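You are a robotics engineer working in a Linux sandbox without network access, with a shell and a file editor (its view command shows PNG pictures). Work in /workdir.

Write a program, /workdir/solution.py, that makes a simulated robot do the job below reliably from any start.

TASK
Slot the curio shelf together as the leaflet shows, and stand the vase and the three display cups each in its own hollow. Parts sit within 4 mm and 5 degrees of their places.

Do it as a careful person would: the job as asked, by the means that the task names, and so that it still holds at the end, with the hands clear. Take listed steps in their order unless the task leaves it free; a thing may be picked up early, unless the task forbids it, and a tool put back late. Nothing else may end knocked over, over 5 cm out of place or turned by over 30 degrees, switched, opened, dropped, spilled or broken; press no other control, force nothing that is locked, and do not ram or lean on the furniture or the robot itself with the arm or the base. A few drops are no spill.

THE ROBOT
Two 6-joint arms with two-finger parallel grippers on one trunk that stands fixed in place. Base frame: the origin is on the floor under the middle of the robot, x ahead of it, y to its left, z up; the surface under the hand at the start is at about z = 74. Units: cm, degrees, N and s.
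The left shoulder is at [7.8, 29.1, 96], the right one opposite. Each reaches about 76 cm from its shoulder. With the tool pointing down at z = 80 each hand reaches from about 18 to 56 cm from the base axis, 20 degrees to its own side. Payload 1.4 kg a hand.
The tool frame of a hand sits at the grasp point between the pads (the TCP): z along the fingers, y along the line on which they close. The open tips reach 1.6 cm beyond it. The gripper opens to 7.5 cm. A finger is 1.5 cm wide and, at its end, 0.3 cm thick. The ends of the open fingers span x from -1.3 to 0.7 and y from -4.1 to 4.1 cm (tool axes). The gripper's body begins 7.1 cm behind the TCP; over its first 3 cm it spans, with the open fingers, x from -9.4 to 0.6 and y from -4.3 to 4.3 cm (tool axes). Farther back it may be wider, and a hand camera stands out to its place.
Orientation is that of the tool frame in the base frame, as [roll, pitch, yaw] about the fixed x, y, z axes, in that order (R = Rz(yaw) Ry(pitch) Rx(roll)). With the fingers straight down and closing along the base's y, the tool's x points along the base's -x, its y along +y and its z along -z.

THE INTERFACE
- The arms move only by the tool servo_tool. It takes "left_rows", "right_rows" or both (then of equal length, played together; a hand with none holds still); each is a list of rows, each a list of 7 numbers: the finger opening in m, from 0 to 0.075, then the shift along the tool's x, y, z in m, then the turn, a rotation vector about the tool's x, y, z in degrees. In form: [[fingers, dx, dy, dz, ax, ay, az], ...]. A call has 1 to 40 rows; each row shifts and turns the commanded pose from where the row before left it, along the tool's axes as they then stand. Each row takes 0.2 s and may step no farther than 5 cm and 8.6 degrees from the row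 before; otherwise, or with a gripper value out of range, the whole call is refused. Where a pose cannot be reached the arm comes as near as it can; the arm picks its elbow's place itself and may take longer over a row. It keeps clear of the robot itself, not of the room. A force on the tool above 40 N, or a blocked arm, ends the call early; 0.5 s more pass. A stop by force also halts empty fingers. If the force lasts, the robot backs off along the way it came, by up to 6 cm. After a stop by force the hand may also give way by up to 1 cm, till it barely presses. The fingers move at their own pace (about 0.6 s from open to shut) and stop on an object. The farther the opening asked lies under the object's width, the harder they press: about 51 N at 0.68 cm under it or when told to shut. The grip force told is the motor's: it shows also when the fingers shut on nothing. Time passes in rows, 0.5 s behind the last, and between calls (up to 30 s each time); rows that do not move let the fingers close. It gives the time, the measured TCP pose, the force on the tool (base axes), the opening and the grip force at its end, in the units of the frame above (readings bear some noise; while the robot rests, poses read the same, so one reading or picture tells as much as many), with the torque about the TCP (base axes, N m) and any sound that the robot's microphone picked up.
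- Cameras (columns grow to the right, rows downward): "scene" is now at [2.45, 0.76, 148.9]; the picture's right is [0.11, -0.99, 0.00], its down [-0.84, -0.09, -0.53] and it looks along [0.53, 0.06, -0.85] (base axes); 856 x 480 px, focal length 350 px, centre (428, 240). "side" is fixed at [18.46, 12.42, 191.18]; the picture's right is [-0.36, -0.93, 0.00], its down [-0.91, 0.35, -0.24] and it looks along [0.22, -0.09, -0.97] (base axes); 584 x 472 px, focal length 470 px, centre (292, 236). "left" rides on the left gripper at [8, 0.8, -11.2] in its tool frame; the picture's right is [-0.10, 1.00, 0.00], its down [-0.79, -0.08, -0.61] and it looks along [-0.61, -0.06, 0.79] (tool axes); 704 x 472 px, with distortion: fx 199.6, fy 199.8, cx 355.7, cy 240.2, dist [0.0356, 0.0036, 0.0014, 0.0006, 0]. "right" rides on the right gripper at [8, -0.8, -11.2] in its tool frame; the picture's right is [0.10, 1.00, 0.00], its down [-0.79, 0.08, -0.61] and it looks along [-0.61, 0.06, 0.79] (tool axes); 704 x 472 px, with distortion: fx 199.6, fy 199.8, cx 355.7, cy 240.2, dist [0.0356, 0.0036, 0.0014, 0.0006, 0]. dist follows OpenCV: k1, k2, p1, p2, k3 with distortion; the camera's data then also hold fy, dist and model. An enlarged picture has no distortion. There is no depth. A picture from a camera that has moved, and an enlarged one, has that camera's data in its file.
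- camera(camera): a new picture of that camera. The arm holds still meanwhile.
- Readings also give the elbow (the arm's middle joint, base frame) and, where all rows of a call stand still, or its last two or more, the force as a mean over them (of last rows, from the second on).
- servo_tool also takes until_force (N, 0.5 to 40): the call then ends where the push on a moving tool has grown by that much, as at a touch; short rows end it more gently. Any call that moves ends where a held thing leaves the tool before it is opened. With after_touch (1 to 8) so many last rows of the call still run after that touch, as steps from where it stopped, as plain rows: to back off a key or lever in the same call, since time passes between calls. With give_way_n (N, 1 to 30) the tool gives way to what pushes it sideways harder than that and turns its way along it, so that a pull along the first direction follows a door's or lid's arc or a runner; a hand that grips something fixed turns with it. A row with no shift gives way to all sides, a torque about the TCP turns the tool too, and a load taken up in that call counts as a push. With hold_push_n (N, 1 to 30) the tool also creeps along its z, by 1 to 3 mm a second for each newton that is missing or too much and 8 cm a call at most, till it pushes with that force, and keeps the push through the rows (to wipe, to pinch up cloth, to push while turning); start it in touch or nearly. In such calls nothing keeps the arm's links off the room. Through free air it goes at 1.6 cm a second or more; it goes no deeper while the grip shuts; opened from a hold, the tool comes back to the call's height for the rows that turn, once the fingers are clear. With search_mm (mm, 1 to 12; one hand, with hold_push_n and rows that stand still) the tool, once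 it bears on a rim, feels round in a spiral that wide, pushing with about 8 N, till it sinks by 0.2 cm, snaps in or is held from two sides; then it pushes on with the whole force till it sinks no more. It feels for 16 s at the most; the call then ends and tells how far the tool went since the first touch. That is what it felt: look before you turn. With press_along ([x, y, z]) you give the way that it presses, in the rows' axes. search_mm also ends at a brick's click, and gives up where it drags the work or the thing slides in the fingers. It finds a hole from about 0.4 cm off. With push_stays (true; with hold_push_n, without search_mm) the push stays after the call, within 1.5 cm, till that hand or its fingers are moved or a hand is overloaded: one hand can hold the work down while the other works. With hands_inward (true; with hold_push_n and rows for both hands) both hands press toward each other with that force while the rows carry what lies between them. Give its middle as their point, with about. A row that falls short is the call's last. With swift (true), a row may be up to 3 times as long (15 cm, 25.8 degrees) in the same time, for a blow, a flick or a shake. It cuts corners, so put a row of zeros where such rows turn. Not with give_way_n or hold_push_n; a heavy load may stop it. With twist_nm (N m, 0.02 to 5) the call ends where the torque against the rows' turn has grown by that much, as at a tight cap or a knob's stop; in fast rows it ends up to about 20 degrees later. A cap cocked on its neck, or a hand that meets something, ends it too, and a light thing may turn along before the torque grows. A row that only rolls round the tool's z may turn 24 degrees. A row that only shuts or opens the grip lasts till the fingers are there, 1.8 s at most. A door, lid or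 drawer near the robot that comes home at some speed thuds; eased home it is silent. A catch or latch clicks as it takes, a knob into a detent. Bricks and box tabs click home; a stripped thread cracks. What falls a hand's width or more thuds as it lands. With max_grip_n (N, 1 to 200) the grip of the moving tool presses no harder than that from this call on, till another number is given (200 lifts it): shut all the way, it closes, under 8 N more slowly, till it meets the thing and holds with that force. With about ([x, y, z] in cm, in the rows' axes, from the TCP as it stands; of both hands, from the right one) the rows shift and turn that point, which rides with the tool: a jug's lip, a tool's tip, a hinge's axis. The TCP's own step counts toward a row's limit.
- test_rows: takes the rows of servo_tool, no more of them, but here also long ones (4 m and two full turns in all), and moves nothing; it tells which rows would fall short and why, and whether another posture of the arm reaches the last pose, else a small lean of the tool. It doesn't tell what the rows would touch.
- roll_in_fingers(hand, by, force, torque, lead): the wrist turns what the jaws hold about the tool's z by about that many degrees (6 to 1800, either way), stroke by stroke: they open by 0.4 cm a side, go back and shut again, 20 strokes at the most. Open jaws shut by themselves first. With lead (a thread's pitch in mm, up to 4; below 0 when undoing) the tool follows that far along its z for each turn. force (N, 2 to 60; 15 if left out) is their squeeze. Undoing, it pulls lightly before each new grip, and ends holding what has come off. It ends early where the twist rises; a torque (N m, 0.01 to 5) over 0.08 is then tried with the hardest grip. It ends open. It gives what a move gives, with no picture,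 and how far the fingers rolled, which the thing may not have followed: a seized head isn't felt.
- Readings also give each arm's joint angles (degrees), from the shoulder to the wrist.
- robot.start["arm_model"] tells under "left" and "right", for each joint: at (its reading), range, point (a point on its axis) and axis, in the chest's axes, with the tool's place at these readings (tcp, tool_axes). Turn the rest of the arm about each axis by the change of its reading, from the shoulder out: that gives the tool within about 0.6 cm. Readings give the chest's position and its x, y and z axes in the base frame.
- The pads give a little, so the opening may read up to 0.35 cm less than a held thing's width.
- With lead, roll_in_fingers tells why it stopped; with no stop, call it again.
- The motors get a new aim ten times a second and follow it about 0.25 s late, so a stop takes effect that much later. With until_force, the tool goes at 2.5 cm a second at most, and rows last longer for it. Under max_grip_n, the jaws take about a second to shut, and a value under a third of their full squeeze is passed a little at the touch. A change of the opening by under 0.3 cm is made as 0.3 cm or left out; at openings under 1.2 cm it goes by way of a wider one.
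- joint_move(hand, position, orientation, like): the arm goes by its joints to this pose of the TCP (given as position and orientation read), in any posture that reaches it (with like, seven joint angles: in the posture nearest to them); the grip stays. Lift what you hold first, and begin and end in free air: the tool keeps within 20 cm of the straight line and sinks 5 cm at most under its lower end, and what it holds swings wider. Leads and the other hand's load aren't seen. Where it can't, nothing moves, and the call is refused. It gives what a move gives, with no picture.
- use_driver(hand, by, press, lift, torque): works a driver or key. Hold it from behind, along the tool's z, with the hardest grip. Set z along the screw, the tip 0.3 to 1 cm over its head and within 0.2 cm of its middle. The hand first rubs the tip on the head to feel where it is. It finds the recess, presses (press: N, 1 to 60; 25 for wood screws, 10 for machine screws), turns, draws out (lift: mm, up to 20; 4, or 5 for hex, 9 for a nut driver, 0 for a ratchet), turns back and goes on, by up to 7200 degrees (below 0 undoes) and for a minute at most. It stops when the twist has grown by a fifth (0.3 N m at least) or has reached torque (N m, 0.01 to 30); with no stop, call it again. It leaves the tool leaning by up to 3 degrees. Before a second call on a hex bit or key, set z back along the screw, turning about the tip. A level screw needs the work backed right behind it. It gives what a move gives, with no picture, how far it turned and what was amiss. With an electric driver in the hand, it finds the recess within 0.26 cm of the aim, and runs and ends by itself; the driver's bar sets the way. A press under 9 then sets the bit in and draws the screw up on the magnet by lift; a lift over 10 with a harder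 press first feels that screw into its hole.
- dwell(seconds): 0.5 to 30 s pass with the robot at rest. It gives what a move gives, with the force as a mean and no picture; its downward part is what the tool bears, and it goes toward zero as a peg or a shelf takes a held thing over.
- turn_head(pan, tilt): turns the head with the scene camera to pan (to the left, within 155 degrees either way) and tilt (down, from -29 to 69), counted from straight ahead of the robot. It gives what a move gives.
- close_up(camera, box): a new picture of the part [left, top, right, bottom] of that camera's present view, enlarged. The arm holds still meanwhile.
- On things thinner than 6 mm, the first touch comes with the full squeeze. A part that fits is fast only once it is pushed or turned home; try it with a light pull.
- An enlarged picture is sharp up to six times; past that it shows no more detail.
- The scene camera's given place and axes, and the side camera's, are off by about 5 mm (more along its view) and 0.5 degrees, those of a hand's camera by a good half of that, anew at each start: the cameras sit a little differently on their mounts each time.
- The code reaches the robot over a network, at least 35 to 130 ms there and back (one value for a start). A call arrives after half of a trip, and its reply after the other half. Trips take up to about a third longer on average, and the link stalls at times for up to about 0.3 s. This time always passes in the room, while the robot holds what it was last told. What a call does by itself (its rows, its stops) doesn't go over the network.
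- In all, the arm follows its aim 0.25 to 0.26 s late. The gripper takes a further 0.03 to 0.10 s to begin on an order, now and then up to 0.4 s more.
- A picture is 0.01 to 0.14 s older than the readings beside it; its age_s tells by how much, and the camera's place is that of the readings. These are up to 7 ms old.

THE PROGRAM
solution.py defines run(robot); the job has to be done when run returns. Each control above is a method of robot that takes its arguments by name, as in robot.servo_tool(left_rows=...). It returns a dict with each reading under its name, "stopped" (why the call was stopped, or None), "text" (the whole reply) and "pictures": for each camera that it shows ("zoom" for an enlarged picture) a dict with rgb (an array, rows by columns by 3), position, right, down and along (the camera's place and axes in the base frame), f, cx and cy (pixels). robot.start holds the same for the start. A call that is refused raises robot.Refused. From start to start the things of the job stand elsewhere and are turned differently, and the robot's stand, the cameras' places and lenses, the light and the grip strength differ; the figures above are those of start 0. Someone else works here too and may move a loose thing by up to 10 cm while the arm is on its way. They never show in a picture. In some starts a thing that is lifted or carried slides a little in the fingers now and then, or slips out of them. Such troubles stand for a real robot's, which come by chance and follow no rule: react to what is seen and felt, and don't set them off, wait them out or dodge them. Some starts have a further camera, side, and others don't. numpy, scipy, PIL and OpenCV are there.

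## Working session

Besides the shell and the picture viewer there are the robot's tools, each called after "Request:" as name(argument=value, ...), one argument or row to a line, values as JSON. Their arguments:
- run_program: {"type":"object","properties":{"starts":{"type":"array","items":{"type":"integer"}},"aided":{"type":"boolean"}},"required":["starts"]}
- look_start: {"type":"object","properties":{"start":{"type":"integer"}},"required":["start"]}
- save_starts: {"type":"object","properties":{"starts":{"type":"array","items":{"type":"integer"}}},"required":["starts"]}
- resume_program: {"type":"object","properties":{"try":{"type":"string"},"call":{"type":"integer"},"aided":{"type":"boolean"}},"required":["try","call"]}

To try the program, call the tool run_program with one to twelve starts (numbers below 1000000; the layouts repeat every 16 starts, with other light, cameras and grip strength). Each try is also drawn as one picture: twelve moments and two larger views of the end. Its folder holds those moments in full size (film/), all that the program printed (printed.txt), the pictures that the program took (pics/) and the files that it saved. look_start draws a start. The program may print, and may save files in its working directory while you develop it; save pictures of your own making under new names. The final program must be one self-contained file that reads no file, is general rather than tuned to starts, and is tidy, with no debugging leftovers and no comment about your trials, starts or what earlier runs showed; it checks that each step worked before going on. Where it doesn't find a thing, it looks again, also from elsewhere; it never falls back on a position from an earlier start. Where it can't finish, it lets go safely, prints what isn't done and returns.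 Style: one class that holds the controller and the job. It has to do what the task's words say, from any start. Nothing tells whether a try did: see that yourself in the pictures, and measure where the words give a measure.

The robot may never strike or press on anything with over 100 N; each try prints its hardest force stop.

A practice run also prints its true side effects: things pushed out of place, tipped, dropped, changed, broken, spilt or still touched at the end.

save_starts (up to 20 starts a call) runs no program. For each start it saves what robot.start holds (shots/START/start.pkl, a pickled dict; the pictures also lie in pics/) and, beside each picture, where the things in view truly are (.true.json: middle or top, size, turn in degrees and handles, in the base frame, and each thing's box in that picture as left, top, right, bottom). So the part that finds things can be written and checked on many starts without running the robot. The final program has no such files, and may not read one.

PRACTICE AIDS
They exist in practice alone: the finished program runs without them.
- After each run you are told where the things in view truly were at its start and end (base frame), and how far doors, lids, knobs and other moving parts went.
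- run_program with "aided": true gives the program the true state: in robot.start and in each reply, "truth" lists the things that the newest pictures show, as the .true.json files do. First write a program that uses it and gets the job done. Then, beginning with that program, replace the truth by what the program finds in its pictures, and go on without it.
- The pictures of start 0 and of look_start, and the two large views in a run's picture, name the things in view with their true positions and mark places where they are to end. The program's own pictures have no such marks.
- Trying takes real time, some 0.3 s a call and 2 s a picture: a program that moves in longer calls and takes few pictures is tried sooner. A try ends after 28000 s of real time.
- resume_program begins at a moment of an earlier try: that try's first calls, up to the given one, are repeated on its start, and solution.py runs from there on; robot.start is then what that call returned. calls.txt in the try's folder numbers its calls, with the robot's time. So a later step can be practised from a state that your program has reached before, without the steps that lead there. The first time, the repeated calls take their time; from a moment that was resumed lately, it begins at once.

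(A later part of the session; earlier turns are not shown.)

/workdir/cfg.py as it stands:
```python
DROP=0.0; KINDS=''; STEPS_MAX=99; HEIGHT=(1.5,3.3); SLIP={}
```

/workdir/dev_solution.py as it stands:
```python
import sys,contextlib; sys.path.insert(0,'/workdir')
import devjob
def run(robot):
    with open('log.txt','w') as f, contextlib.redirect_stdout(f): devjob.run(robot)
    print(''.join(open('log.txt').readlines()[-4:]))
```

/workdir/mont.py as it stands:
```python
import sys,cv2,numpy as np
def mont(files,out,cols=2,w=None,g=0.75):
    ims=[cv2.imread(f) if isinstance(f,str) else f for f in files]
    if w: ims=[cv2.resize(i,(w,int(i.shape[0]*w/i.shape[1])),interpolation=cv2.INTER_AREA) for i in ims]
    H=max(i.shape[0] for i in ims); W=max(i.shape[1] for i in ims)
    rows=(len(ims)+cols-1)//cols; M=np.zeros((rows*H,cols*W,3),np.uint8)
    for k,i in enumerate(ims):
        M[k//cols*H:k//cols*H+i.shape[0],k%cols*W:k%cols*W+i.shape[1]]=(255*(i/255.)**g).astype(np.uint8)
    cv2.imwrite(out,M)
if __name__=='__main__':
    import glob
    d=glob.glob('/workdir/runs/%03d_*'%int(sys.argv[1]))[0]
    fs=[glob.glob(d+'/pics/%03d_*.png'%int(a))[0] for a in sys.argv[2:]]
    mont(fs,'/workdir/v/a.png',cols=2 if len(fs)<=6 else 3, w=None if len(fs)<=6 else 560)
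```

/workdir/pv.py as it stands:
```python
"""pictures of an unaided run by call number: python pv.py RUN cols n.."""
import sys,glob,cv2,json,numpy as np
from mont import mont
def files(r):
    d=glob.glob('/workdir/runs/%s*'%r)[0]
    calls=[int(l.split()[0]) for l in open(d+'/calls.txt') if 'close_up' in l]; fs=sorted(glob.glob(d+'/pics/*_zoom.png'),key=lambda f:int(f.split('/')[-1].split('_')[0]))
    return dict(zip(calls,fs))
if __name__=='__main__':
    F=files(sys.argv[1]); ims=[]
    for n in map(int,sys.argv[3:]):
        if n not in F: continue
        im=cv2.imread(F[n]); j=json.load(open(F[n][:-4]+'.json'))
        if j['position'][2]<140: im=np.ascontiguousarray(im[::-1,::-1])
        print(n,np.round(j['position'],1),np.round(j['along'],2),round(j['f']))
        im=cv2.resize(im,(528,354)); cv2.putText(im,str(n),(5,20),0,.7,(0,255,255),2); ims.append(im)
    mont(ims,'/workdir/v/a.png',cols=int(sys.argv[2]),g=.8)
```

View /workdir/v/a.png

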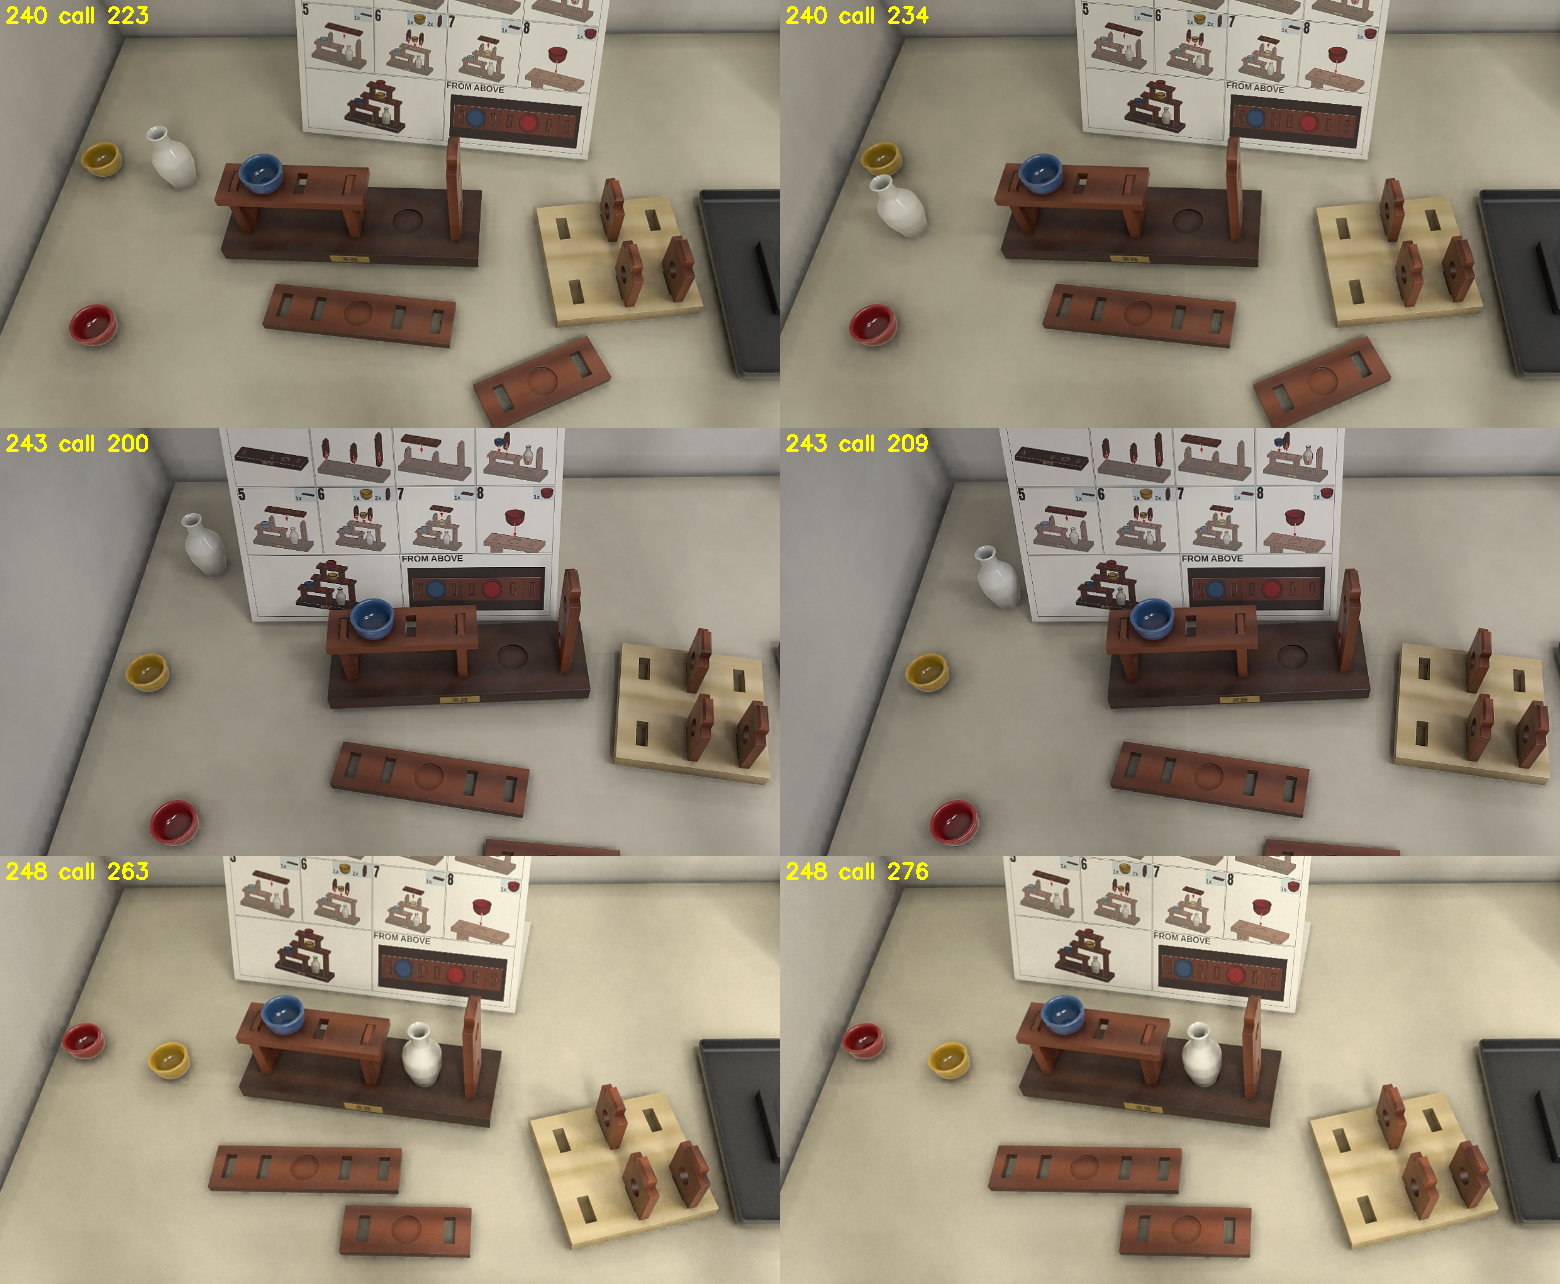

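Request:
run_program(
  starts=[252,253,254,255,256,257,258,259,260,261,262,263],
)

```text
start 252: the program ran to its end; ended at 1283 s after 622 calls; force stops 0; side effects: none; picture: runs/045_start252/film.png
truly, at the start (base frame, cm): shelf plinth middle [49.4, 7.3, 75.3], turned 93.0 degrees; short upright middle [39.8, -17.5, 79.0], turned -74.0 degrees; short upright middle [41.4, -23.3, 79.0], turned -74.0 degrees; short upright middle [43.1, -29.0, 79.0], turned -74.0 degrees; short upright middle [49.1, -14.9, 79.0], turned -74.0 degrees; short upright middle [50.7, -20.7, 79.0], turned -74.0 degrees; tall upright middle [52.3, -26.5, 82.6], turned -74.0 degrees; medium shelf board middle [22.3, 10.0, 74.6], turned -106.0 degrees; display cup middle [42.0, 29.8, 75.5], turned -32.0 degrees; long shelf board middle [36.0, 3.5, 74.6], turned -91.0 degrees; display cup middle [29.8, 41.4, 75.5], turned -80.0 degrees; short shelf board middle [20.1, -9.2, 74.6], turned -103.0 degrees; display cup middle [48.2, 44.0, 75.5], turned -143.0 degrees; bud vase middle [51.3, 34.1, 78.8], turned 152.0 degrees; drip pan middle [36.5, -46.5, 75.1], turned 0.0 degrees; notched bearer middle [36.5, -57.2, 75.0], turned 0.0 degrees
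truly, at the end (base frame, cm): shelf plinth middle [49.4, 7.3, 75.3], turned 93.0 degrees; short upright middle [48.9, 16.0, 94.0], turned -86.0 degrees; short upright middle [49.7, 1.8, 86.8], turned -87.0 degrees; short upright middle [49.4, 7.8, 79.6], turned -86.0 degrees; short upright middle [50.2, -6.2, 79.6], turned -87.0 degrees; short upright middle [49.5, 6.1, 94.0], turned -87.0 degrees; tall upright middle [48.7, 20.8, 83.2], turned -87.0 degrees; medium shelf board middle [49.7, 0.8, 83.2], turned 93.0 degrees; display cup middle [50.0, -2.6, 85.0], turned -11.0 degrees; long shelf board middle [49.2, 11.3, 90.4], turned 93.0 degrees; display cup middle [49.3, 11.0, 92.2], turned 178.0 degrees; short shelf board middle [49.1, 11.0, 97.6], turned -87.0 degrees; display cup middle [49.1, 11.0, 99.4], turned 133.0 degrees; bud vase middle [49.1, 14.4, 81.0], turned 146.0 degrees

start 253: the program ran to its end; ended at 1269 s after 613 calls; force stops 0; side effects: none; picture: runs/045_start253/film.png
truly, at the start (base frame, cm): shelf plinth middle [59.8, 11.2, 75.3], turned -91.0 degrees; short upright middle [42.1, -12.1, 79.0], turned -84.0 degrees; short upright middle [42.7, -18.1, 79.0], turned -84.0 degrees; short upright middle [43.4, -24.0, 79.0], turned -84.0 degrees; short upright middle [51.6, -11.1, 79.0], turned -84.0 degrees; short upright middle [52.3, -17.1, 79.0], turned -84.0 degrees; tall upright middle [52.9, -23.0, 82.6], turned -84.0 degrees; medium shelf board middle [35.8, 25.6, 74.6], turned -94.0 degrees; display cup middle [49.8, 28.2, 75.5], turned -87.0 degrees; long shelf board middle [47.1, 11.4, 74.6], turned -94.0 degrees; display cup middle [63.9, 47.4, 75.5], turned 11.0 degrees; short shelf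 board middle [37.3, 6.6, 74.6], turned -100.0 degrees; display cup middle [62.9, 36.6, 75.5], turned -169.0 degrees; bud vase middle [48.1, 48.1, 78.8], turned -41.0 degrees; notched bearer middle [51.5, -47.2, 75.0], turned 0.0 degrees; notched bearer middle [51.5, -51.5, 75.0], turned 0.0 degrees
truly, at the end (base frame, cm): shelf plinth middle [59.8, 11.2, 75.3], turned -91.0 degrees; short upright middle [60.0, 24.7, 79.6], turned -91.0 degrees; short upright middle [59.8, 16.7, 86.8], turned -91.0 degrees; short upright middle [59.7, 12.4, 94.0], turned -90.0 degrees; short upright middle [59.8, 10.7, 79.6], turned -91.0 degrees; short upright middle [59.6, 2.4, 94.0], turned -90.0 degrees; tall upright middle [59.6, -2.2, 83.2], turned -91.0 degrees; medium shelf board middle [59.9, 17.7, 83.2], turned -91.0 degrees; display cup middle [59.9, 21.0, 85.0], turned -76.0 degrees; long shelf board middle [59.7, 7.2, 90.4], turned -91.0 degrees; display cup middle [59.8, 7.4, 92.2], turned -41.0 degrees; short shelf board middle [59.6, 7.4, 97.6], turned -90.0 degrees; display cup middle [59.6, 7.4, 99.4], turned 162.0 degrees; bud vase middle [59.7, 4.3, 81.0], turned -136.0 degrees

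start 254: the program ran to its end; ended at 1415 s after 690 calls; force stops 0; side effects: none; picture: runs/045_start254/film.png
truly, at the start (base frame, cm): shelf plinth middle [50.2, 11.7, 75.3], turned 104.0 degrees; short upright middle [47.8, -10.8, 79.0], turned -96.0 degrees; short upright middle [47.2, -16.8, 79.0], turned -96.0 degrees; short upright middle [46.6, -22.7, 79.0], turned -96.0 degrees; short upright middle [57.3, -11.7, 79.0], turned -96.0 degrees; short upright middle [56.7, -17.7, 79.0], turned -96.0 degrees; tall upright middle [56.2, -23.7, 82.6], turned -96.0 degrees; medium shelf board middle [26.0, 24.9, 74.6], turned -89.0 degrees; display cup middle [25.9, 54.2, 75.5], turned -167.0 degrees; long shelf board middle [48.5, 38.5, 74.6], turned -162.0 degrees; display cup middle [40.3, 50.7, 75.5], turned 106.0 degrees; short shelf board middle [32.7, -1.0, 74.6], turned 57.0 degrees; display cup middle [56.3, 52.3, 75.5], turned 93.0 degrees; bud vase middle [31.0, 40.8, 78.8], turned 22.0 degrees; drip pan middle [41.5, -36.5, 75.1], turned 0.0 degrees; notched bearer middle [41.5, -47.2, 75.0], turned 0.0 degrees
truly, at the end (base frame, cm): shelf plinth middle [50.2, 11.7, 75.3], turned 104.0 degrees; short upright middle [50.1, 12.2, 79.6], turned -76.0 degrees; short upright middle [53.5, -1.4, 79.6], turned -76.0 degrees; short upright middle [48.1, 20.3, 94.0], turned -76.0 degrees; short upright middle [50.5, 10.6, 94.0], turned -76.0 degrees; short upright middle [51.5, 6.4, 86.8], turned -76.0 degrees; tall upright middle [46.9, 24.8, 83.2], turned -76.0 degrees; medium shelf board middle [51.8, 5.4, 83.2], turned 104.0 degrees; display cup middle [52.6, 2.2, 85.0], turned 74.0 degrees; long shelf board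 middle [49.2, 15.6, 90.4], turned 104.0 degrees; display cup middle [49.2, 15.4, 92.2], turned 8.0 degrees; short shelf board middle [49.3, 15.4, 97.6], turned -76.0 degrees; display cup middle [49.2, 15.4, 99.4], turned 24.0 degrees; bud vase middle [48.6, 18.3, 81.0], turned -33.0 degrees

start 255: the program ran to its end; ended at 901 s after 417 calls; force stops 0; side effects: none; picture: runs/045_start255/film.png
truly, at the start (base frame, cm): shelf plinth middle [51.5, 7.6, 75.3], turned -79.0 degrees; short upright middle [43.7, -14.4, 79.0], turned -91.0 degrees; short upright middle [43.5, -20.4, 79.0], turned -91.0 degrees; short upright middle [43.4, -26.4, 79.0], turned -91.0 degrees; short upright middle [53.3, -14.6, 79.0], turned -91.0 degrees; short upright middle [53.1, -20.6, 79.0], turned -91.0 degrees; tall upright middle [53.0, -26.6, 82.6], turned -91.0 degrees; medium shelf board middle [33.4, 31.8, 74.6], turned 177.0 degrees; display cup middle [57.5, 30.3, 75.5], turned 22.0 degrees; long shelf board middle [36.5, 2.8, 74.6], turned -86.0 degrees; display cup middle [40.9, 46.3, 75.5], turned -6.0 degrees; short shelf board middle [28.2, -15.7, 74.6], turned 89.0 degrees; display cup middle [28.3, 43.0, 75.5], turned -160.0 degrees; bud vase middle [54.9, 40.4, 78.8], turned 80.0 degrees; drip pan middle [41.5, -41.5, 75.1], turned 0.0 degrees; notched bearer middle [41.5, -52.2, 75.0], turned 0.0 degrees
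truly, at the end (base frame, cm): shelf plinth middle [51.5, 7.6, 75.3], turned -79.0 degrees; short upright middle [48.8, 20.8, 79.6], turned -78.0 degrees; short upright middle [43.5, -20.4, 79.0], turned -91.0 degrees; short upright middle [43.4, -26.4, 79.0], turned -91.0 degrees; short upright middle [51.6, 7.2, 79.6], turned -78.0 degrees; short upright middle [53.1, -20.7, 79.0], turned -91.0 degrees; tall upright middle [54.2, -5.6, 83.2], turned -79.0 degrees; medium shelf board middle [32.2, 23.4, 74.6], turned -132.0 degrees; display cup middle [57.5, 30.3, 75.5], turned 22.0 degrees; long shelf board middle [36.5, 2.8, 74.6], turned -86.0 degrees; display cup middle [40.9, 46.3, 75.5], turned -6.0 degrees; short shelf board middle [28.2, -15.7, 74.6], turned 89.0 degrees; display cup middle [28.3, 43.0, 75.5], turned -160.0 degrees; bud vase middle [52.9, 0.8, 81.0], turned 60.0 degrees
Setback: the left hand has no hold of the medium board.
Setback: the left hand has no hold of the medium board.
Setback: the left hand has no hold of the medium board.
Setback: the left hand has no hold of the medium board.
Setback: the left hand has no hold of the medium board.
Setback: the left hand has no hold of the medium board.
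Setback: the left hand has no hold of the medium board.
Setback: the left hand has no hold of the medium board.
Setback: the left hand has no hold of the medium board.
Setback: the left hand has no hold of the medium board.
Not in place: medium board, blue cup, short upright, long board, yellow cup, short upright, short upright, short board, red cup

start 256: the program ran to its end; ended at 1230 s after 574 calls; force stops 0; side effects: none; picture: runs/045_start256/film.png
truly, at the start (base frame, cm): shelf plinth middle [55.1, 16.6, 75.3], turned -93.0 degrees; short upright middle [44.3, -11.9, 79.0], turned -84.0 degrees; short upright middle [44.9, -17.8, 79.0], turned -84.0 degrees; short upright middle [45.5, -23.8, 79.0], turned -84.0 degrees; short upright middle [53.9, -10.9, 79.0], turned -84.0 degrees; short upright middle [54.5, -16.9, 79.0], turned -84.0 degrees; tall upright middle [55.1, -22.8, 82.6], turned -84.0 degrees; medium shelf board middle [31.5, 29.3, 74.6], turned -85.0 degrees; display cup middle [50.7, 42.1, 75.5], turned 132.0 degrees; long shelf board middle [41.9, 14.9, 74.6], turned -97.0 degrees; display cup middle [66.2, 53.4, 75.5], turned 97.0 degrees; short shelf board middle [32.9, -7.0, 74.6], turned -66.0 degrees; display cup middle [40.0, 46.5, 75.5], turned 42.0 degrees; bud vase middle [64.1, 42.1, 78.8], turned 5.0 degrees; notched bearer middle [46.5, -47.2, 75.0], turned 0.0 degrees; drip pan middle [46.5, -36.5, 75.1], turned 0.0 degrees
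truly, at the end (base frame, cm): shelf plinth middle [55.1, 16.6, 75.3], turned -93.0 degrees; short upright middle [55.7, 30.0, 79.6], turned -93.0 degrees; short upright middle [55.3, 22.0, 86.8], turned -93.0 degrees; short upright middle [55.1, 17.8, 94.0], turned -93.0 degrees; short upright middle [55.0, 16.0, 79.6], turned -93.0 degrees; short upright middle [54.6, 7.8, 94.0], turned -93.0 degrees; tall upright middle [54.4, 3.1, 83.2], turned -93.0 degrees; medium shelf board middle [55.3, 23.0, 83.2], turned -93.0 degrees; display cup middle [55.5, 26.3, 85.0], turned 103.0 degrees; long shelf board middle [54.8, 12.5, 90.4], turned -93.0 degrees; display cup middle [54.9, 12.6, 92.2], turned 45.0 degrees; short shelf board middle [54.9, 12.7, 97.6], turned -93.0 degrees; display cup middle [54.8, 12.7, 99.4], turned -49.0 degrees; bud vase middle [54.7, 9.6, 81.0], turned -28.0 degrees

start 257: the program ran to its end; ended at 1356 s after 636 calls; force stops 0; side effects: none; picture: runs/045_start257/film.png
truly, at the start (base frame, cm): shelf plinth middle [56.6, 3.7, 75.3], turned -99.0 degrees; short upright middle [35.7, -18.7, 79.0], turned -91.0 degrees; short upright middle [35.6, -24.7, 79.0], turned -91.0 degrees; short upright middle [35.6, -30.7, 79.0], turned -91.0 degrees; short upright middle [45.3, -18.8, 79.0], turned -91.0 degrees; short upright middle [45.2, -24.8, 79.0], turned -91.0 degrees; tall upright middle [45.2, -30.8, 82.6], turned -91.0 degrees; medium shelf board middle [31.1, 14.6, 74.6], turned -93.0 degrees; display cup middle [31.3, 37.8, 75.5], turned 71.0 degrees; long shelf board middle [40.7, 6.9, 74.6], turned -92.0 degrees; display cup middle [41.1, 35.1, 75.5], turned 78.0 degrees; short shelf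 board middle [32.5, -6.6, 74.6], turned -89.0 degrees; display cup middle [59.4, 34.4, 75.5], turned -121.0 degrees; bud vase middle [49.6, 30.0, 78.8], turned 106.0 degrees; slotted block middle [40.4, -24.8, 75.0], turned -91.0 degrees
truly, at the end (base frame, cm): shelf plinth middle [56.6, 3.7, 75.3], turned -99.0 degrees; short upright middle [55.1, -5.1, 94.0], turned -99.0 degrees; short upright middle [56.7, 4.8, 94.0], turned -99.0 degrees; short upright middle [57.4, 9.1, 86.8], turned -99.0 degrees; short upright middle [58.7, 17.0, 79.6], turned -99.0 degrees; short upright middle [56.4, 3.2, 79.6], turned -99.0 degrees; tall upright middle [54.4, -9.6, 83.2], turned -99.0 degrees; medium shelf board middle [57.5, 10.1, 83.2], turned -99.0 degrees; display cup middle [58.2, 13.4, 85.0], turned -24.0 degrees; long shelf board middle [55.9, -0.3, 90.4], turned -99.0 degrees; display cup middle [56.0, 0.0, 92.2], turned -4.0 degrees; short shelf board middle [55.9, -0.1, 97.6], turned 81.0 degrees; display cup middle [55.8, -0.1, 99.4], turned -156.0 degrees; bud vase middle [55.5, -3.2, 81.0], turned 42.0 degrees

start 258: the program ran to its end; ended at 1206 s after 587 calls; force stops 0; side effects: none; picture: runs/045_start258/film.png
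truly, at the start (base frame, cm): shelf plinth middle [56.1, 6.8, 75.3], turned -81.0 degrees; short upright middle [41.9, -15.8, 79.0], turned -91.0 degrees; short upright middle [41.8, -21.8, 79.0], turned -91.0 degrees; short upright middle [41.6, -27.8, 79.0], turned -91.0 degrees; short upright middle [51.5, -16.0, 79.0], turned -91.0 degrees; short upright middle [51.4, -22.0, 79.0], turned -91.0 degrees; tall upright middle [51.2, -28.0, 82.6], turned -91.0 degrees; medium shelf board middle [29.2, 16.7, 74.6], turned -89.0 degrees; display cup middle [36.3, 38.1, 75.5], turned -69.0 degrees; long shelf board middle [41.6, 12.4, 74.6], turned -85.0 degrees; display cup middle [69.0, 32.7, 75.5], turned 167.0 degrees; short shelf board middle [31.2, -10.5, 74.6], turned -102.0 degrees; display cup middle [65.3, 43.3, 75.5], turned -31.0 degrees; bud vase middle [46.7, 33.2, 78.8], turned 48.0 degrees; drip pan middle [46.5, -41.5, 75.1], turned 0.0 degrees; notched bearer middle [46.5, -52.2, 75.0], turned 0.0 degrees
truly, at the end (base frame, cm): shelf plinth middle [56.1, 6.8, 75.3], turned -81.0 degrees; short upright middle [54.1, 20.2, 79.6], turned -82.0 degrees; short upright middle [55.2, 12.3, 86.8], turned -81.0 degrees; short upright middle [57.3, -1.9, 94.0], turned -81.0 degrees; short upright middle [56.2, 6.4, 79.6], turned -82.0 degrees; short upright middle [55.8, 8.0, 94.0], turned -82.0 degrees; tall upright middle [58.1, -6.5, 83.2], turned -81.0 degrees; medium shelf board middle [55.1, 13.3, 83.2], turned -81.0 degrees; display cup middle [54.6, 16.5, 85.0], turned -50.0 degrees; long shelf board middle [56.7, 2.9, 90.4], turned -81.0 degrees; display cup middle [56.5, 3.1, 92.2], turned 143.0 degrees; short shelf board middle [56.6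, 3.0, 97.6], turned -81.0 degrees; display cup middle [56.5, 3.1, 99.4], turned -55.0 degrees; bud vase middle [57.1, -0.1, 81.0], turned 50.0 degrees

start 259: the program ran to its end; ended at 1191 s after 570 calls; force stops 0; side effects: none; picture: runs/045_start259/film.png
truly, at the start (base frame, cm): shelf plinth middle [52.2, 2.6, 75.3], turned -88.0 degrees; short upright middle [41.3, -19.8, 79.0], turned -100.0 degrees; short upright middle [40.3, -25.7, 79.0], turned -100.0 degrees; short upright middle [39.3, -31.6, 79.0], turned -100.0 degrees; short upright middle [50.8, -21.4, 79.0], turned -100.0 degrees; short upright middle [49.8, -27.3, 79.0], turned -100.0 degrees; tall upright middle [48.8, -33.2, 82.6], turned -100.0 degrees; medium shelf board middle [25.7, 19.0, 74.6], turned -98.0 degrees; display cup middle [53.7, 26.5, 75.5], turned -76.0 degrees; long shelf board middle [36.3, 5.8, 74.6], turned -100.0 degrees; display cup middle [50.9, 42.6, 75.5], turned 112.0 degrees; short shelf board middle [24.9, -7.8, 74.6], turned -96.0 degrees; display cup middle [30.4, 34.4, 75.5], turned 47.0 degrees; bud vase middle [70.8, 38.8, 78.8], turned 83.0 degrees; drip pan middle [41.5, -46.5, 75.1], turned 0.0 degrees; notched bearer middle [41.5, -57.2, 75.0], turned 0.0 degrees
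truly, at the end (base frame, cm): shelf plinth middle [52.2, 2.6, 75.3], turned -88.0 degrees; short upright middle [51.7, 16.1, 79.6], turned -88.0 degrees; short upright middle [52.1, 3.8, 94.0], turned -89.0 degrees; short upright middle [52.4, -6.2, 94.0], turned -88.0 degrees; short upright middle [52.3, 2.1, 79.6], turned -88.0 degrees; short upright middle [52.0, 8.1, 86.8], turned -88.0 degrees; tall upright middle [52.7, -10.9, 83.2], turned -88.0 degrees; medium shelf board middle [52.0, 9.2, 83.2], turned -88.0 degrees; display cup middle [52.0, 12.6, 85.0], turned -101.0 degrees; long shelf board middle [52.3, -1.4, 90.4], turned -88.0 degrees; display cup middle [52.4, -1.2, 92.2], turned 8.0 degrees; short shelf board middle [52.3, -1.2, 97.6], turned 92.0 degrees; display cup middle [52.3, -1.2, 99.4], turned -40.0 degrees; bud vase middle [52.5, -4.3, 81.0], turned 36.0 degrees

start 260: the program ran to its end; ended at 1385 s after 648 calls; force stops 0; side effects: none; picture: runs/045_start260/film.png
truly, at the start (base frame, cm): shelf plinth middle [60.1, 18.4, 75.3], turned 92.0 degrees; short upright middle [43.8, -10.4, 79.0], turned -83.0 degrees; short upright middle [44.5, -16.4, 79.0], turned -83.0 degrees; short upright middle [45.1, -22.3, 79.0], turned -83.0 degrees; short upright middle [53.3, -9.3, 79.0], turned -83.0 degrees; short upright middle [54.0, -15.3, 79.0], turned -83.0 degrees; tall upright middle [54.7, -21.3, 82.6], turned -83.0 degrees; medium shelf board middle [38.5, 28.9, 74.6], turned -91.0 degrees; display cup middle [35.3, 46.6, 75.5], turned 167.0 degrees; long shelf board middle [48.0, 20.8, 74.6], turned -97.0 degrees; display cup middle [53.2, 51.9, 75.5], turned 99.0 degrees; short shelf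 board middle [42.3, 1.6, 74.6], turned 166.0 degrees; display cup middle [51.5, 43.9, 75.5], turned 75.0 degrees; bud vase middle [81.2, 45.4, 78.8], turned 18.0 degrees; notched bearer middle [51.5, -47.2, 75.0], turned 0.0 degrees; drip pan middle [51.5, -36.5, 75.1], turned 0.0 degrees
truly, at the end (base frame, cm): shelf plinth middle [60.1, 18.4, 75.3], turned 92.0 degrees; short upright middle [60.7, 4.9, 79.6], turned -87.0 degrees; short upright middle [60.3, 12.9, 86.8], turned -87.0 degrees; short upright middle [59.7, 27.2, 94.0], turned -88.0 degrees; short upright middle [60.1, 18.9, 79.6], turned -87.0 degrees; short upright middle [60.2, 17.2, 94.0], turned -87.0 degrees; tall upright middle [59.5, 31.9, 83.2], turned -88.0 degrees; medium shelf board middle [60.4, 11.9, 83.2], turned 93.0 degrees; display cup middle [60.7, 8.5, 85.0], turned 59.0 degrees; long shelf board middle [59.9, 22.4, 90.4], turned 93.0 degrees; display cup middle [60.0, 22.2, 92.2], turned 30.0 degrees; short shelf board middle [60.0, 22.2, 97.6], turned 92.0 degrees; display cup middle [59.9, 22.1, 99.4], turned 31.0 degrees; bud vase middle [59.8, 25.4, 81.0], turned 31.0 degrees
Setback: the left arm stopped: stopped in row 9 (left hand): the held thing left the tool; the commanded pose is now the measured one.

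start 261: the program ran to its end; ended at 1351 s after 631 calls; force stops 0; side effects: none; picture: runs/045_start261/film.png
truly, at the start (base frame, cm): shelf plinth middle [56.0, 5.5, 75.3], turned -72.0 degrees; short upright middle [44.0, -17.4, 79.0], turned -107.0 degrees; short upright middle [42.3, -23.2, 79.0], turned -107.0 degrees; short upright middle [40.5, -28.9, 79.0], turned -107.0 degrees; short upright middle [53.2, -20.2, 79.0], turned -107.0 degrees; short upright middle [51.5, -25.9, 79.0], turned -107.0 degrees; tall upright middle [49.7, -31.7, 82.6], turned -107.0 degrees; medium shelf board middle [37.0, 27.0, 74.6], turned 106.0 degrees; display cup middle [63.6, 29.2, 75.5], turned -159.0 degrees; long shelf board middle [40.9, 3.5, 74.6], turned -89.0 degrees; display cup middle [49.0, 29.9, 75.5], turned 29.0 degrees; short shelf board middle [32.1, -2.3, 74.6], turned -91.0 degrees; display cup middle [55.6, 41.0, 75.5], turned -172.0 degrees; bud vase middle [33.5, 41.7, 78.8], turned 50.0 degrees; drip pan middle [46.5, -46.5, 75.1], turned 0.0 degrees; notched bearer middle [46.5, -57.2, 75.0], turned 0.0 degrees
truly, at the end (base frame, cm): shelf plinth middle [56.0, 5.5, 75.3], turned -71.0 degrees; short upright middle [51.7, 18.3, 79.6], turned -71.0 degrees; short upright middle [54.2, 10.7, 86.8], turned -72.0 degrees; short upright middle [58.7, -2.9, 94.0], turned -72.0 degrees; short upright middle [56.1, 5.0, 79.6], turned -72.0 degrees; short upright middle [55.6, 6.6, 94.0], turned -72.0 degrees; tall upright middle [60.3, -7.3, 83.2], turned -72.0 degrees; medium shelf board middle [53.9, 11.6, 83.2], turned -72.0 degrees; display cup middle [52.8, 14.8, 85.0], turned -173.0 degrees; long shelf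 board middle [57.2, 1.7, 90.4], turned -72.0 degrees; display cup middle [57.2, 1.9, 92.2], turned -43.0 degrees; short shelf board middle [57.1, 1.9, 97.6], turned 108.0 degrees; display cup middle [57.1, 2.0, 99.4], turned 112.0 degrees; bud vase middle [58.2, -1.2, 81.0], turned -59.0 degrees

start 262: the program ran to its end; ended at 1205 s after 573 calls; force stops 0; side effects: none; picture: runs/045_start262/film.png
truly, at the start (base frame, cm): shelf plinth middle [56.4, 7.8, 75.3], turned -82.0 degrees; short upright middle [44.9, -17.8, 79.0], turned -85.0 degrees; short upright middle [45.4, -23.8, 79.0], turned -85.0 degrees; short upright middle [46.0, -29.8, 79.0], turned -85.0 degrees; short upright middle [54.4, -16.9, 79.0], turned -85.0 degrees; short upright middle [55.0, -22.9, 79.0], turned -85.0 degrees; tall upright middle [55.5, -28.9, 82.6], turned -85.0 degrees; medium shelf board middle [30.0, 24.4, 74.6], turned -86.0 degrees; display cup middle [39.2, 29.3, 75.5], turned 60.0 degrees; long shelf board middle [42.1, 4.8, 74.6], turned -87.0 degrees; display cup middle [43.6, 45.2, 75.5], turned -166.0 degrees; short shelf board middle [30.8, -1.2, 74.6], turned -99.0 degrees; display cup middle [64.6, 38.1, 75.5], turned 144.0 degrees; bud vase middle [72.2, 31.1, 78.8], turned 90.0 degrees; notched bearer middle [46.5, -52.2, 75.0], turned 0.0 degrees; drip pan middle [46.5, -41.5, 75.1], turned 0.0 degrees
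truly, at the end (base frame, cm): shelf plinth middle [56.5, 7.8, 75.3], turned -82.0 degrees; short upright middle [54.6, 21.2, 79.6], turned -82.0 degrees; short upright middle [55.7, 13.3, 86.8], turned -82.0 degrees; short upright middle [57.6, -0.9, 94.0], turned -82.0 degrees; short upright middle [56.5, 7.3, 79.6], turned -82.0 degrees; short upright middle [56.3, 9.0, 94.0], turned -83.0 degrees; tall upright middle [58.3, -5.6, 83.2], turned -82.0 degrees; medium shelf board middle [55.5, 14.2, 83.2], turned -82.0 degrees; display cup middle [55.1, 17.6, 85.0], turned -18.0 degrees; long shelf board middle [57.0, 3.9, 90.4], turned -82.0 degrees; display cup middle [57.1, 4.0, 92.2], turned 86.0 degrees; short shelf board middle [57.0, 4.1, 97.6], turned -83.0 degrees; display cup middle [57.0, 4.0, 99.4], turned 107.0 degrees; bud vase middle [57.5, 0.8, 81.0], turned 67.0 degrees

start 263: the program ran to its end; ended at 1223 s after 594 calls; force stops 0; side effects: none; picture: runs/045_start263/film.png
truly, at the start (base frame, cm): shelf plinth middle [56.7, -2.1, 75.3], turned -77.0 degrees; short upright middle [43.5, -26.5, 79.0], turned -98.0 degrees; short upright middle [42.7, -32.4, 79.0], turned -98.0 degrees; short upright middle [41.9, -38.3, 79.0], turned -98.0 degrees; short upright middle [53.0, -27.7, 79.0], turned -98.0 degrees; short upright middle [52.2, -33.7, 79.0], turned -98.0 degrees; tall upright middle [51.4, -39.6, 82.6], turned -98.0 degrees; medium shelf board middle [30.8, 9.2, 74.6], turned -93.0 degrees; display cup middle [38.8, 23.6, 75.5], turned -150.0 degrees; long shelf board middle [40.0, 3.7, 74.6], turned -87.0 degrees; display cup middle [32.8, 33.2, 75.5], turned -109.0 degrees; short shelf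 board middle [29.0, -13.8, 74.6], turned 91.0 degrees; display cup middle [61.1, 27.8, 75.5], turned 41.0 degrees; bud vase middle [48.0, 24.6, 78.8], turned 24.0 degrees; drip pan middle [46.5, -51.5, 75.1], turned 0.0 degrees; notched bearer middle [46.5, -62.2, 75.0], turned 0.0 degrees
truly, at the end (base frame, cm): shelf plinth middle [56.7, -2.1, 75.3], turned -77.0 degrees; short upright middle [53.6, 11.0, 79.6], turned -77.0 degrees; short upright middle [56.5, -1.0, 94.0], turned -77.0 degrees; short upright middle [58.8, -10.8, 94.0], turned -77.0 degrees; short upright middle [56.8, -2.6, 79.6], turned -77.0 degrees; short upright middle [55.5, 3.2, 86.8], turned -77.0 degrees; tall upright middle [59.8, -15.3, 83.2], turned -77.0 degrees; medium shelf board middle [55.2, 4.2, 83.2], turned -77.0 degrees; display cup middle [54.5, 7.4, 85.0], turned 153.0 degrees; long shelf board middle [57.7, -6.1, 90.4], turned -77.0 degrees; display cup middle [57.7, -5.9, 92.2], turned 156.0 degrees; short shelf board middle [57.7, -5.9, 97.6], turned -77.0 degrees; display cup middle [57.6, -5.8, 99.4], turned 13.0 degrees; bud vase middle [58.3, -8.9, 81.0], turned -57.0 degrees
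```

```bash
cd /workdir; python - <<EOF
L=[l.split() for l in open('runs/045_start255/calls.txt')]
k=[l[-1] for l in L]
print([ (L[i][0],L[i][1]) for i in range(len(k)-3) if k[i:i+4]==['close_up']*4 and k[i-1]!='close_up'])
print(' '.join(l[0]+l[-1][0] for l in L[120:260]))
EOF
```

```text
[('5', '10.2'), ('47', '108.1'), ('89', '188.8'), ('137', '283.2'), ('170', '359.4'), ('192', '410.0'), ('214', '460.4'), ('236', '511.1'), ('258', '562.0'), ('280', '613.0'), ('302', '663.0'), ('324', '713.8'), ('346', '763.9'), ('365', '797.7'), ('400', '872.2'), ('414', '900.5')]
121s 122c 123c 124c 125s 126s 127c 128c 129c 130s 131s 132c 133c 134c 135s 136s 137c 138c 139c 140c 141s 142s 143c 144s 145c 146s 147c 148s 149s 150c 151s 152c 153s 154c 155s 156c 157c 158s 159c 160c 161s 162c 163c 164s 165s 166s 167s 168s 169s 170c 171c 172c 173c 174s 175s 176c 177s 178c 179c 180s 181c 182c 183s 184c 185c 186s 187s 188s 189s 190s 191s 192c 193c 194c 195c 196s 197s 198c 199s 200c 201c 202s 203c 204c 205s 206c 207c 208s 209s 210s 211s 212s 213s 214c 215c 216c 217c 218s 219s 220c 221s 222c 223c 224s 225c 226c 227s 228c 229c 230s 231s 232s 233s 234s 235s 236c 237c 238c 239c 240s 241s 242c 243s 244c 245c 246s 247c 248c 249s 250c 251c 252s 253s 254s 255s 256s 257s 258c 259c 260c
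```

View /workdir/runs/045_start255/film.png

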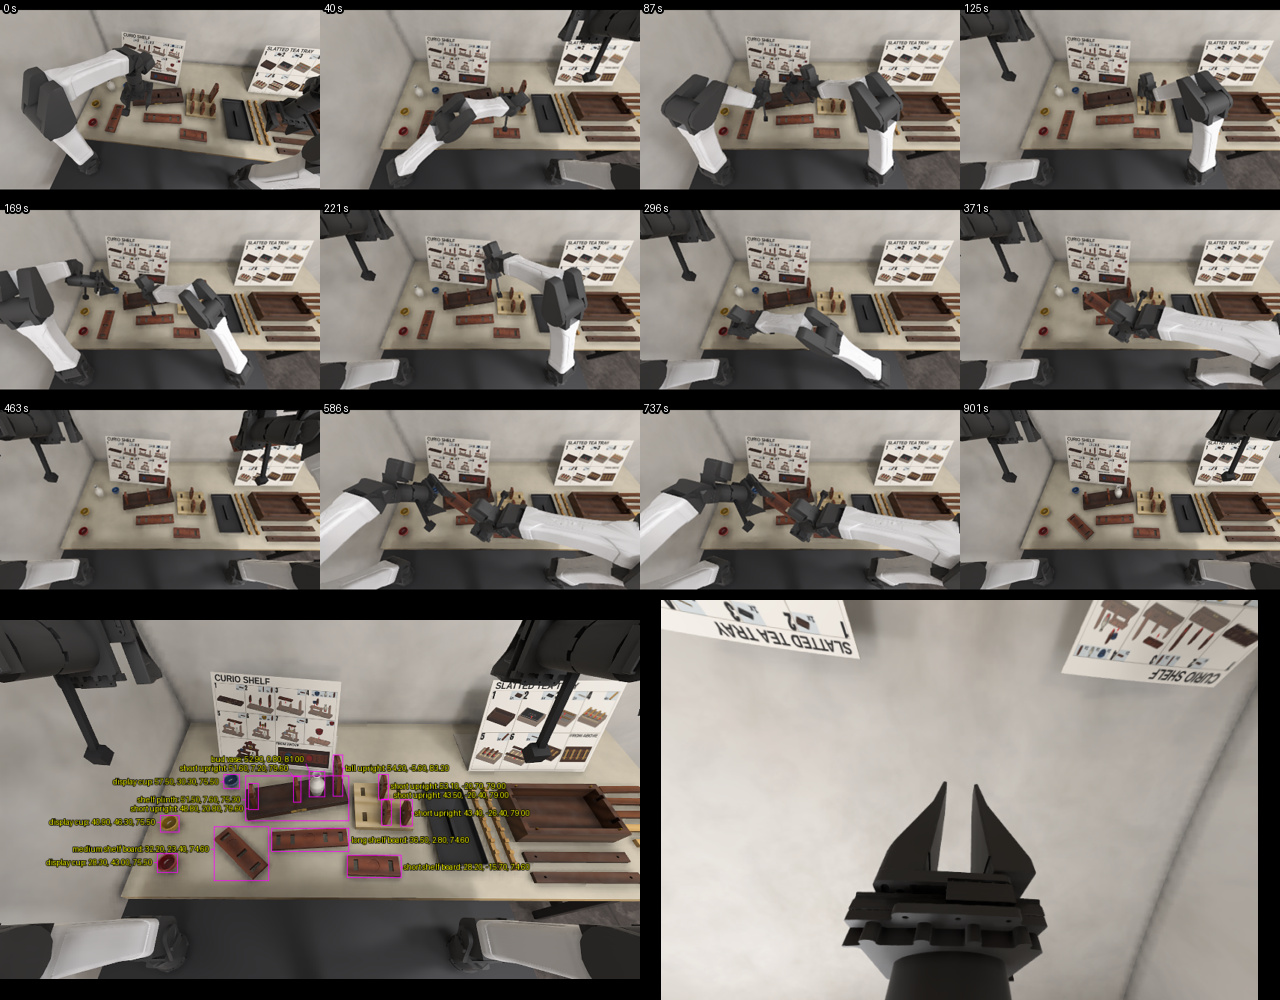

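```bash
cd /workdir && python pv.py 045_start255 3 154 156 157 159 160 162 163 184 185 206 207 228
```

```text
154 [ 31.6  -7.7 108.2] [-0.34  0.54 -0.77] 283
156 [ 15.8  12.8 111.2] [ 0.9   0.04 -0.43] 283
157 [  2.6  -0.  149. ] [ 0.55 -0.   -0.84] 1076
159 [ 15.8  12.2 111.7] [ 0.91  0.04 -0.41] 289
160 [  2.6  -0.  149. ] [ 0.55 -0.   -0.84] 1077
162 [ 18.3  10.4 108.5] [ 0.91  0.03 -0.41] 249
163 [  2.6  -0.  149. ] [ 0.55 -0.   -0.84] 1079
184 [ 19.3  12.4 108.5] [ 0.86 -0.12 -0.49] 245
185 [  2.6  -0.  149. ] [ 0.55 -0.   -0.84] 1102
206 [ 19.8  12.2 108.9] [ 0.86 -0.13 -0.5 ] 245
207 [  2.6  -0.  149. ] [ 0.55 -0.   -0.84] 1096
228 [ 19.4  12.2 108.4] [ 0.87 -0.13 -0.48] 244
```

View /workdir/v/a.png

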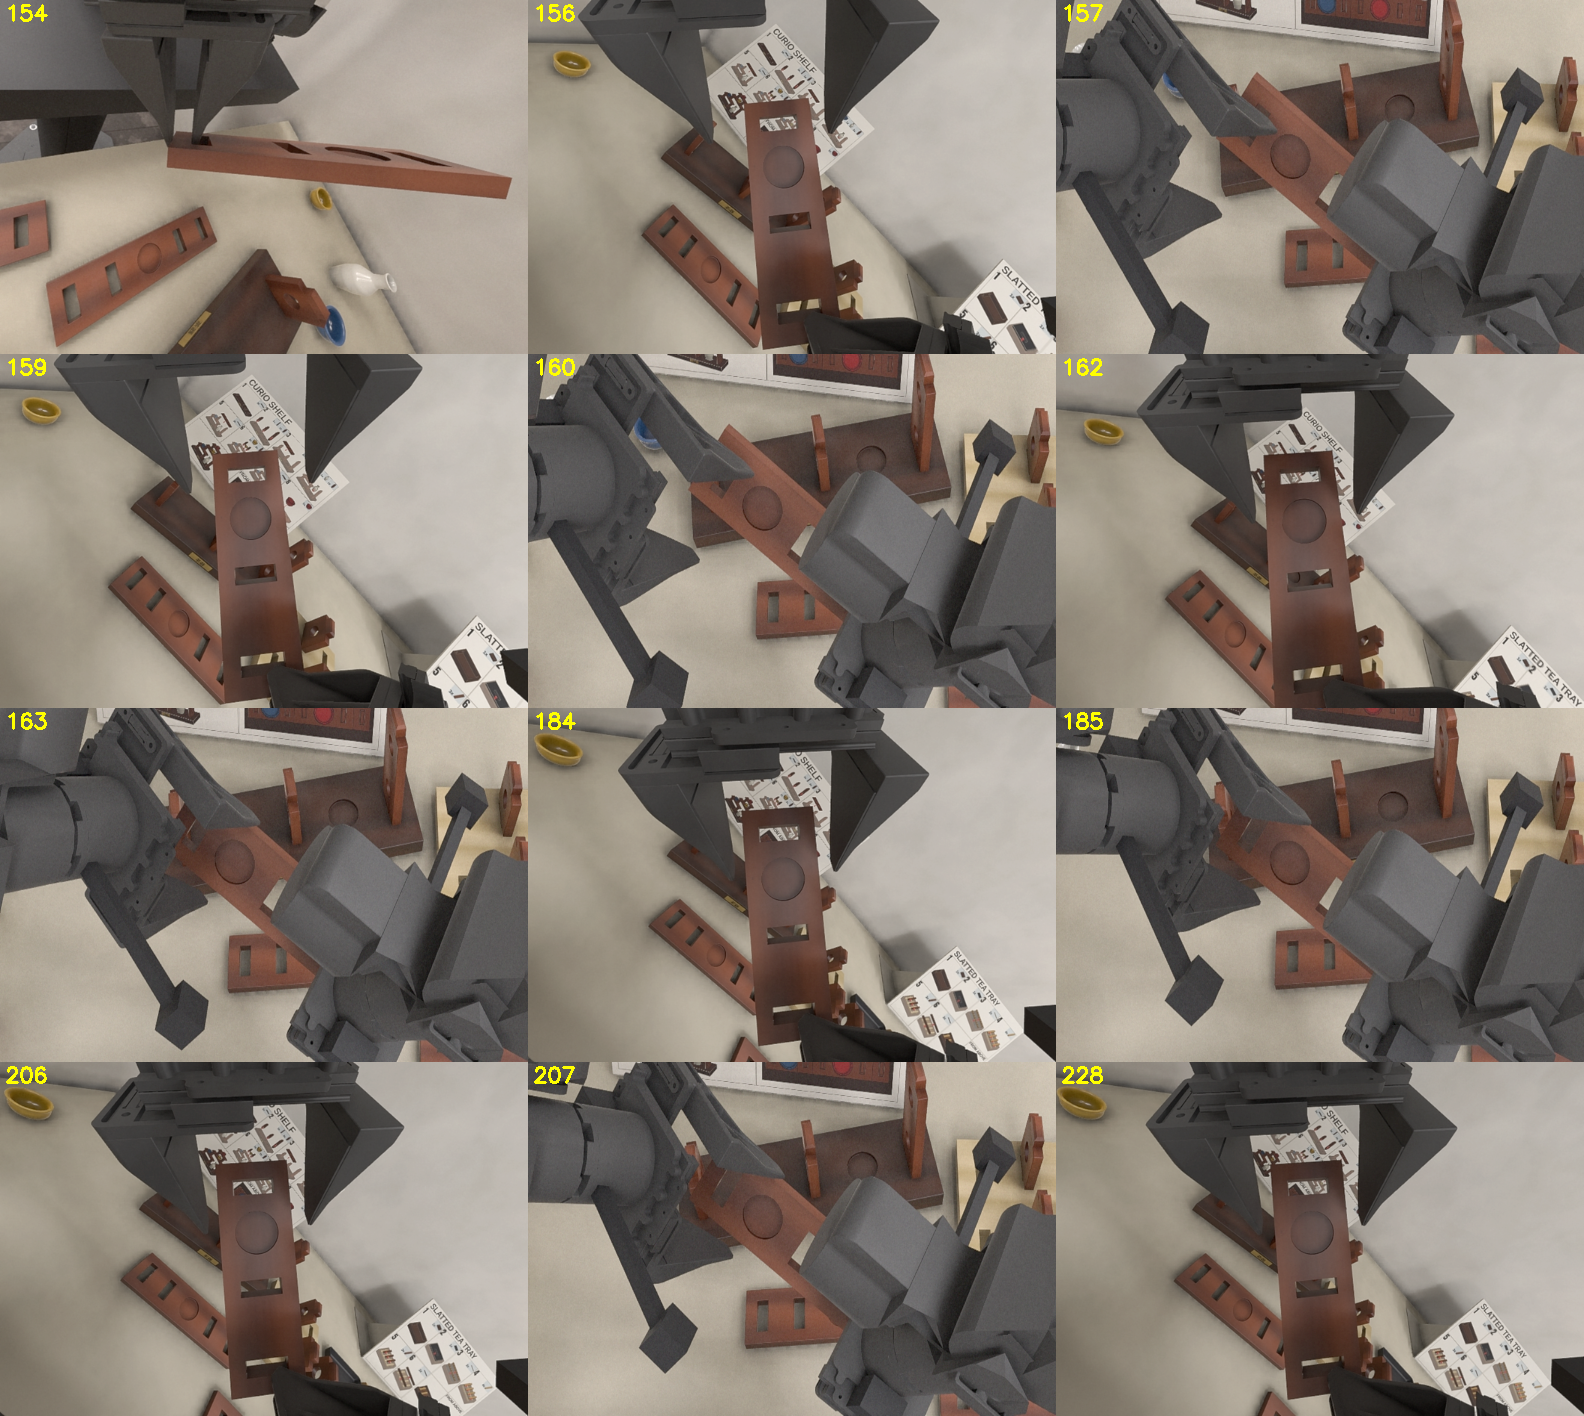

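```bash
cd /workdir && cp cfg.py cfg_normal.py && echo "DROP=0.0; KINDS=''; STEPS_MAX=4; HEIGHT=(1.5,3.3); SLIP={}
import job; job.MOST_TRIES=2" > cfg.py && cp dev_solution.py solution.py
```

```text
(no output)
```

Request:
run_program(
  starts=[255],
  aided=true,
)

```text
start 255: the program ran to its end; ended at 392 s after 193 calls; force stops 0; side effects: none; picture: runs/046_start255/film.png
truly, at the start (base frame, cm): shelf plinth middle [51.5, 7.6, 75.3], turned -79.0 degrees; short upright middle [43.7, -14.4, 79.0], turned -91.0 degrees; short upright middle [43.5, -20.4, 79.0], turned -91.0 degrees; short upright middle [43.4, -26.4, 79.0], turned -91.0 degrees; short upright middle [53.3, -14.6, 79.0], turned -91.0 degrees; short upright middle [53.1, -20.6, 79.0], turned -91.0 degrees; tall upright middle [53.0, -26.6, 82.6], turned -91.0 degrees; medium shelf board middle [33.4, 31.8, 74.6], turned 177.0 degrees; display cup middle [57.5, 30.3, 75.5], turned 22.0 degrees; long shelf board middle [36.5, 2.8, 74.6], turned -86.0 degrees; display cup middle [40.9, 46.3, 75.5], turned -6.0 degrees; short shelf board middle [28.2, -15.7, 74.6], turned 89.0 degrees; display cup middle [28.3, 43.0, 75.5], turned -160.0 degrees; bud vase middle [54.9, 40.4, 78.8], turned 80.0 degrees; drip pan middle [41.5, -41.5, 75.1], turned 0.0 degrees; notched bearer middle [41.5, -52.2, 75.0], turned 0.0 degrees
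truly, at the end (base frame, cm): shelf plinth middle [51.5, 7.6, 75.3], turned -79.0 degrees; short upright middle [48.8, 20.9, 79.6], turned -78.0 degrees; short upright middle [43.5, -20.4, 79.0], turned -91.0 degrees; short upright middle [43.4, -26.4, 79.0], turned -91.0 degrees; short upright middle [51.6, 7.2, 79.6], turned -78.0 degrees; short upright middle [53.1, -20.6, 79.0], turned -91.0 degrees; tall upright middle [54.2, -5.6, 83.2], turned -79.0 degrees; medium shelf board middle [35.6, 6.0, 75.8], turned -166.0 degrees; display cup middle [57.5, 30.3, 75.5], turned 22.0 degrees; long shelf board middle [36.5, 2.8, 74.6], turned -86.0 degrees; display cup middle [40.9, 46.3, 75.5], turned -6.0 degrees; short shelf board middle [28.2, -15.7, 74.6], turned 89.0 degrees; display cup middle [28.3, 43.0, 75.5], turned -160.0 degrees; bud vase middle [54.9, 40.4, 78.8], turned 80.0 degrees
[193 392s] TURNED OVER medium board ['scene'] [-1. -1.  1.] up 1.00
[193 392s] SURVEY 3s missing [] built 3 strays {'medium board': ([35.6, 6.3, 75.6], 1.0, [([35.6, 6.0, 75.8], 0)])} off {}
Not in place: medium board, blue cup, vase, short upright, long board, yellow cup, short upright, short upright, short board, red cup
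[193 392s] END real 432s
```

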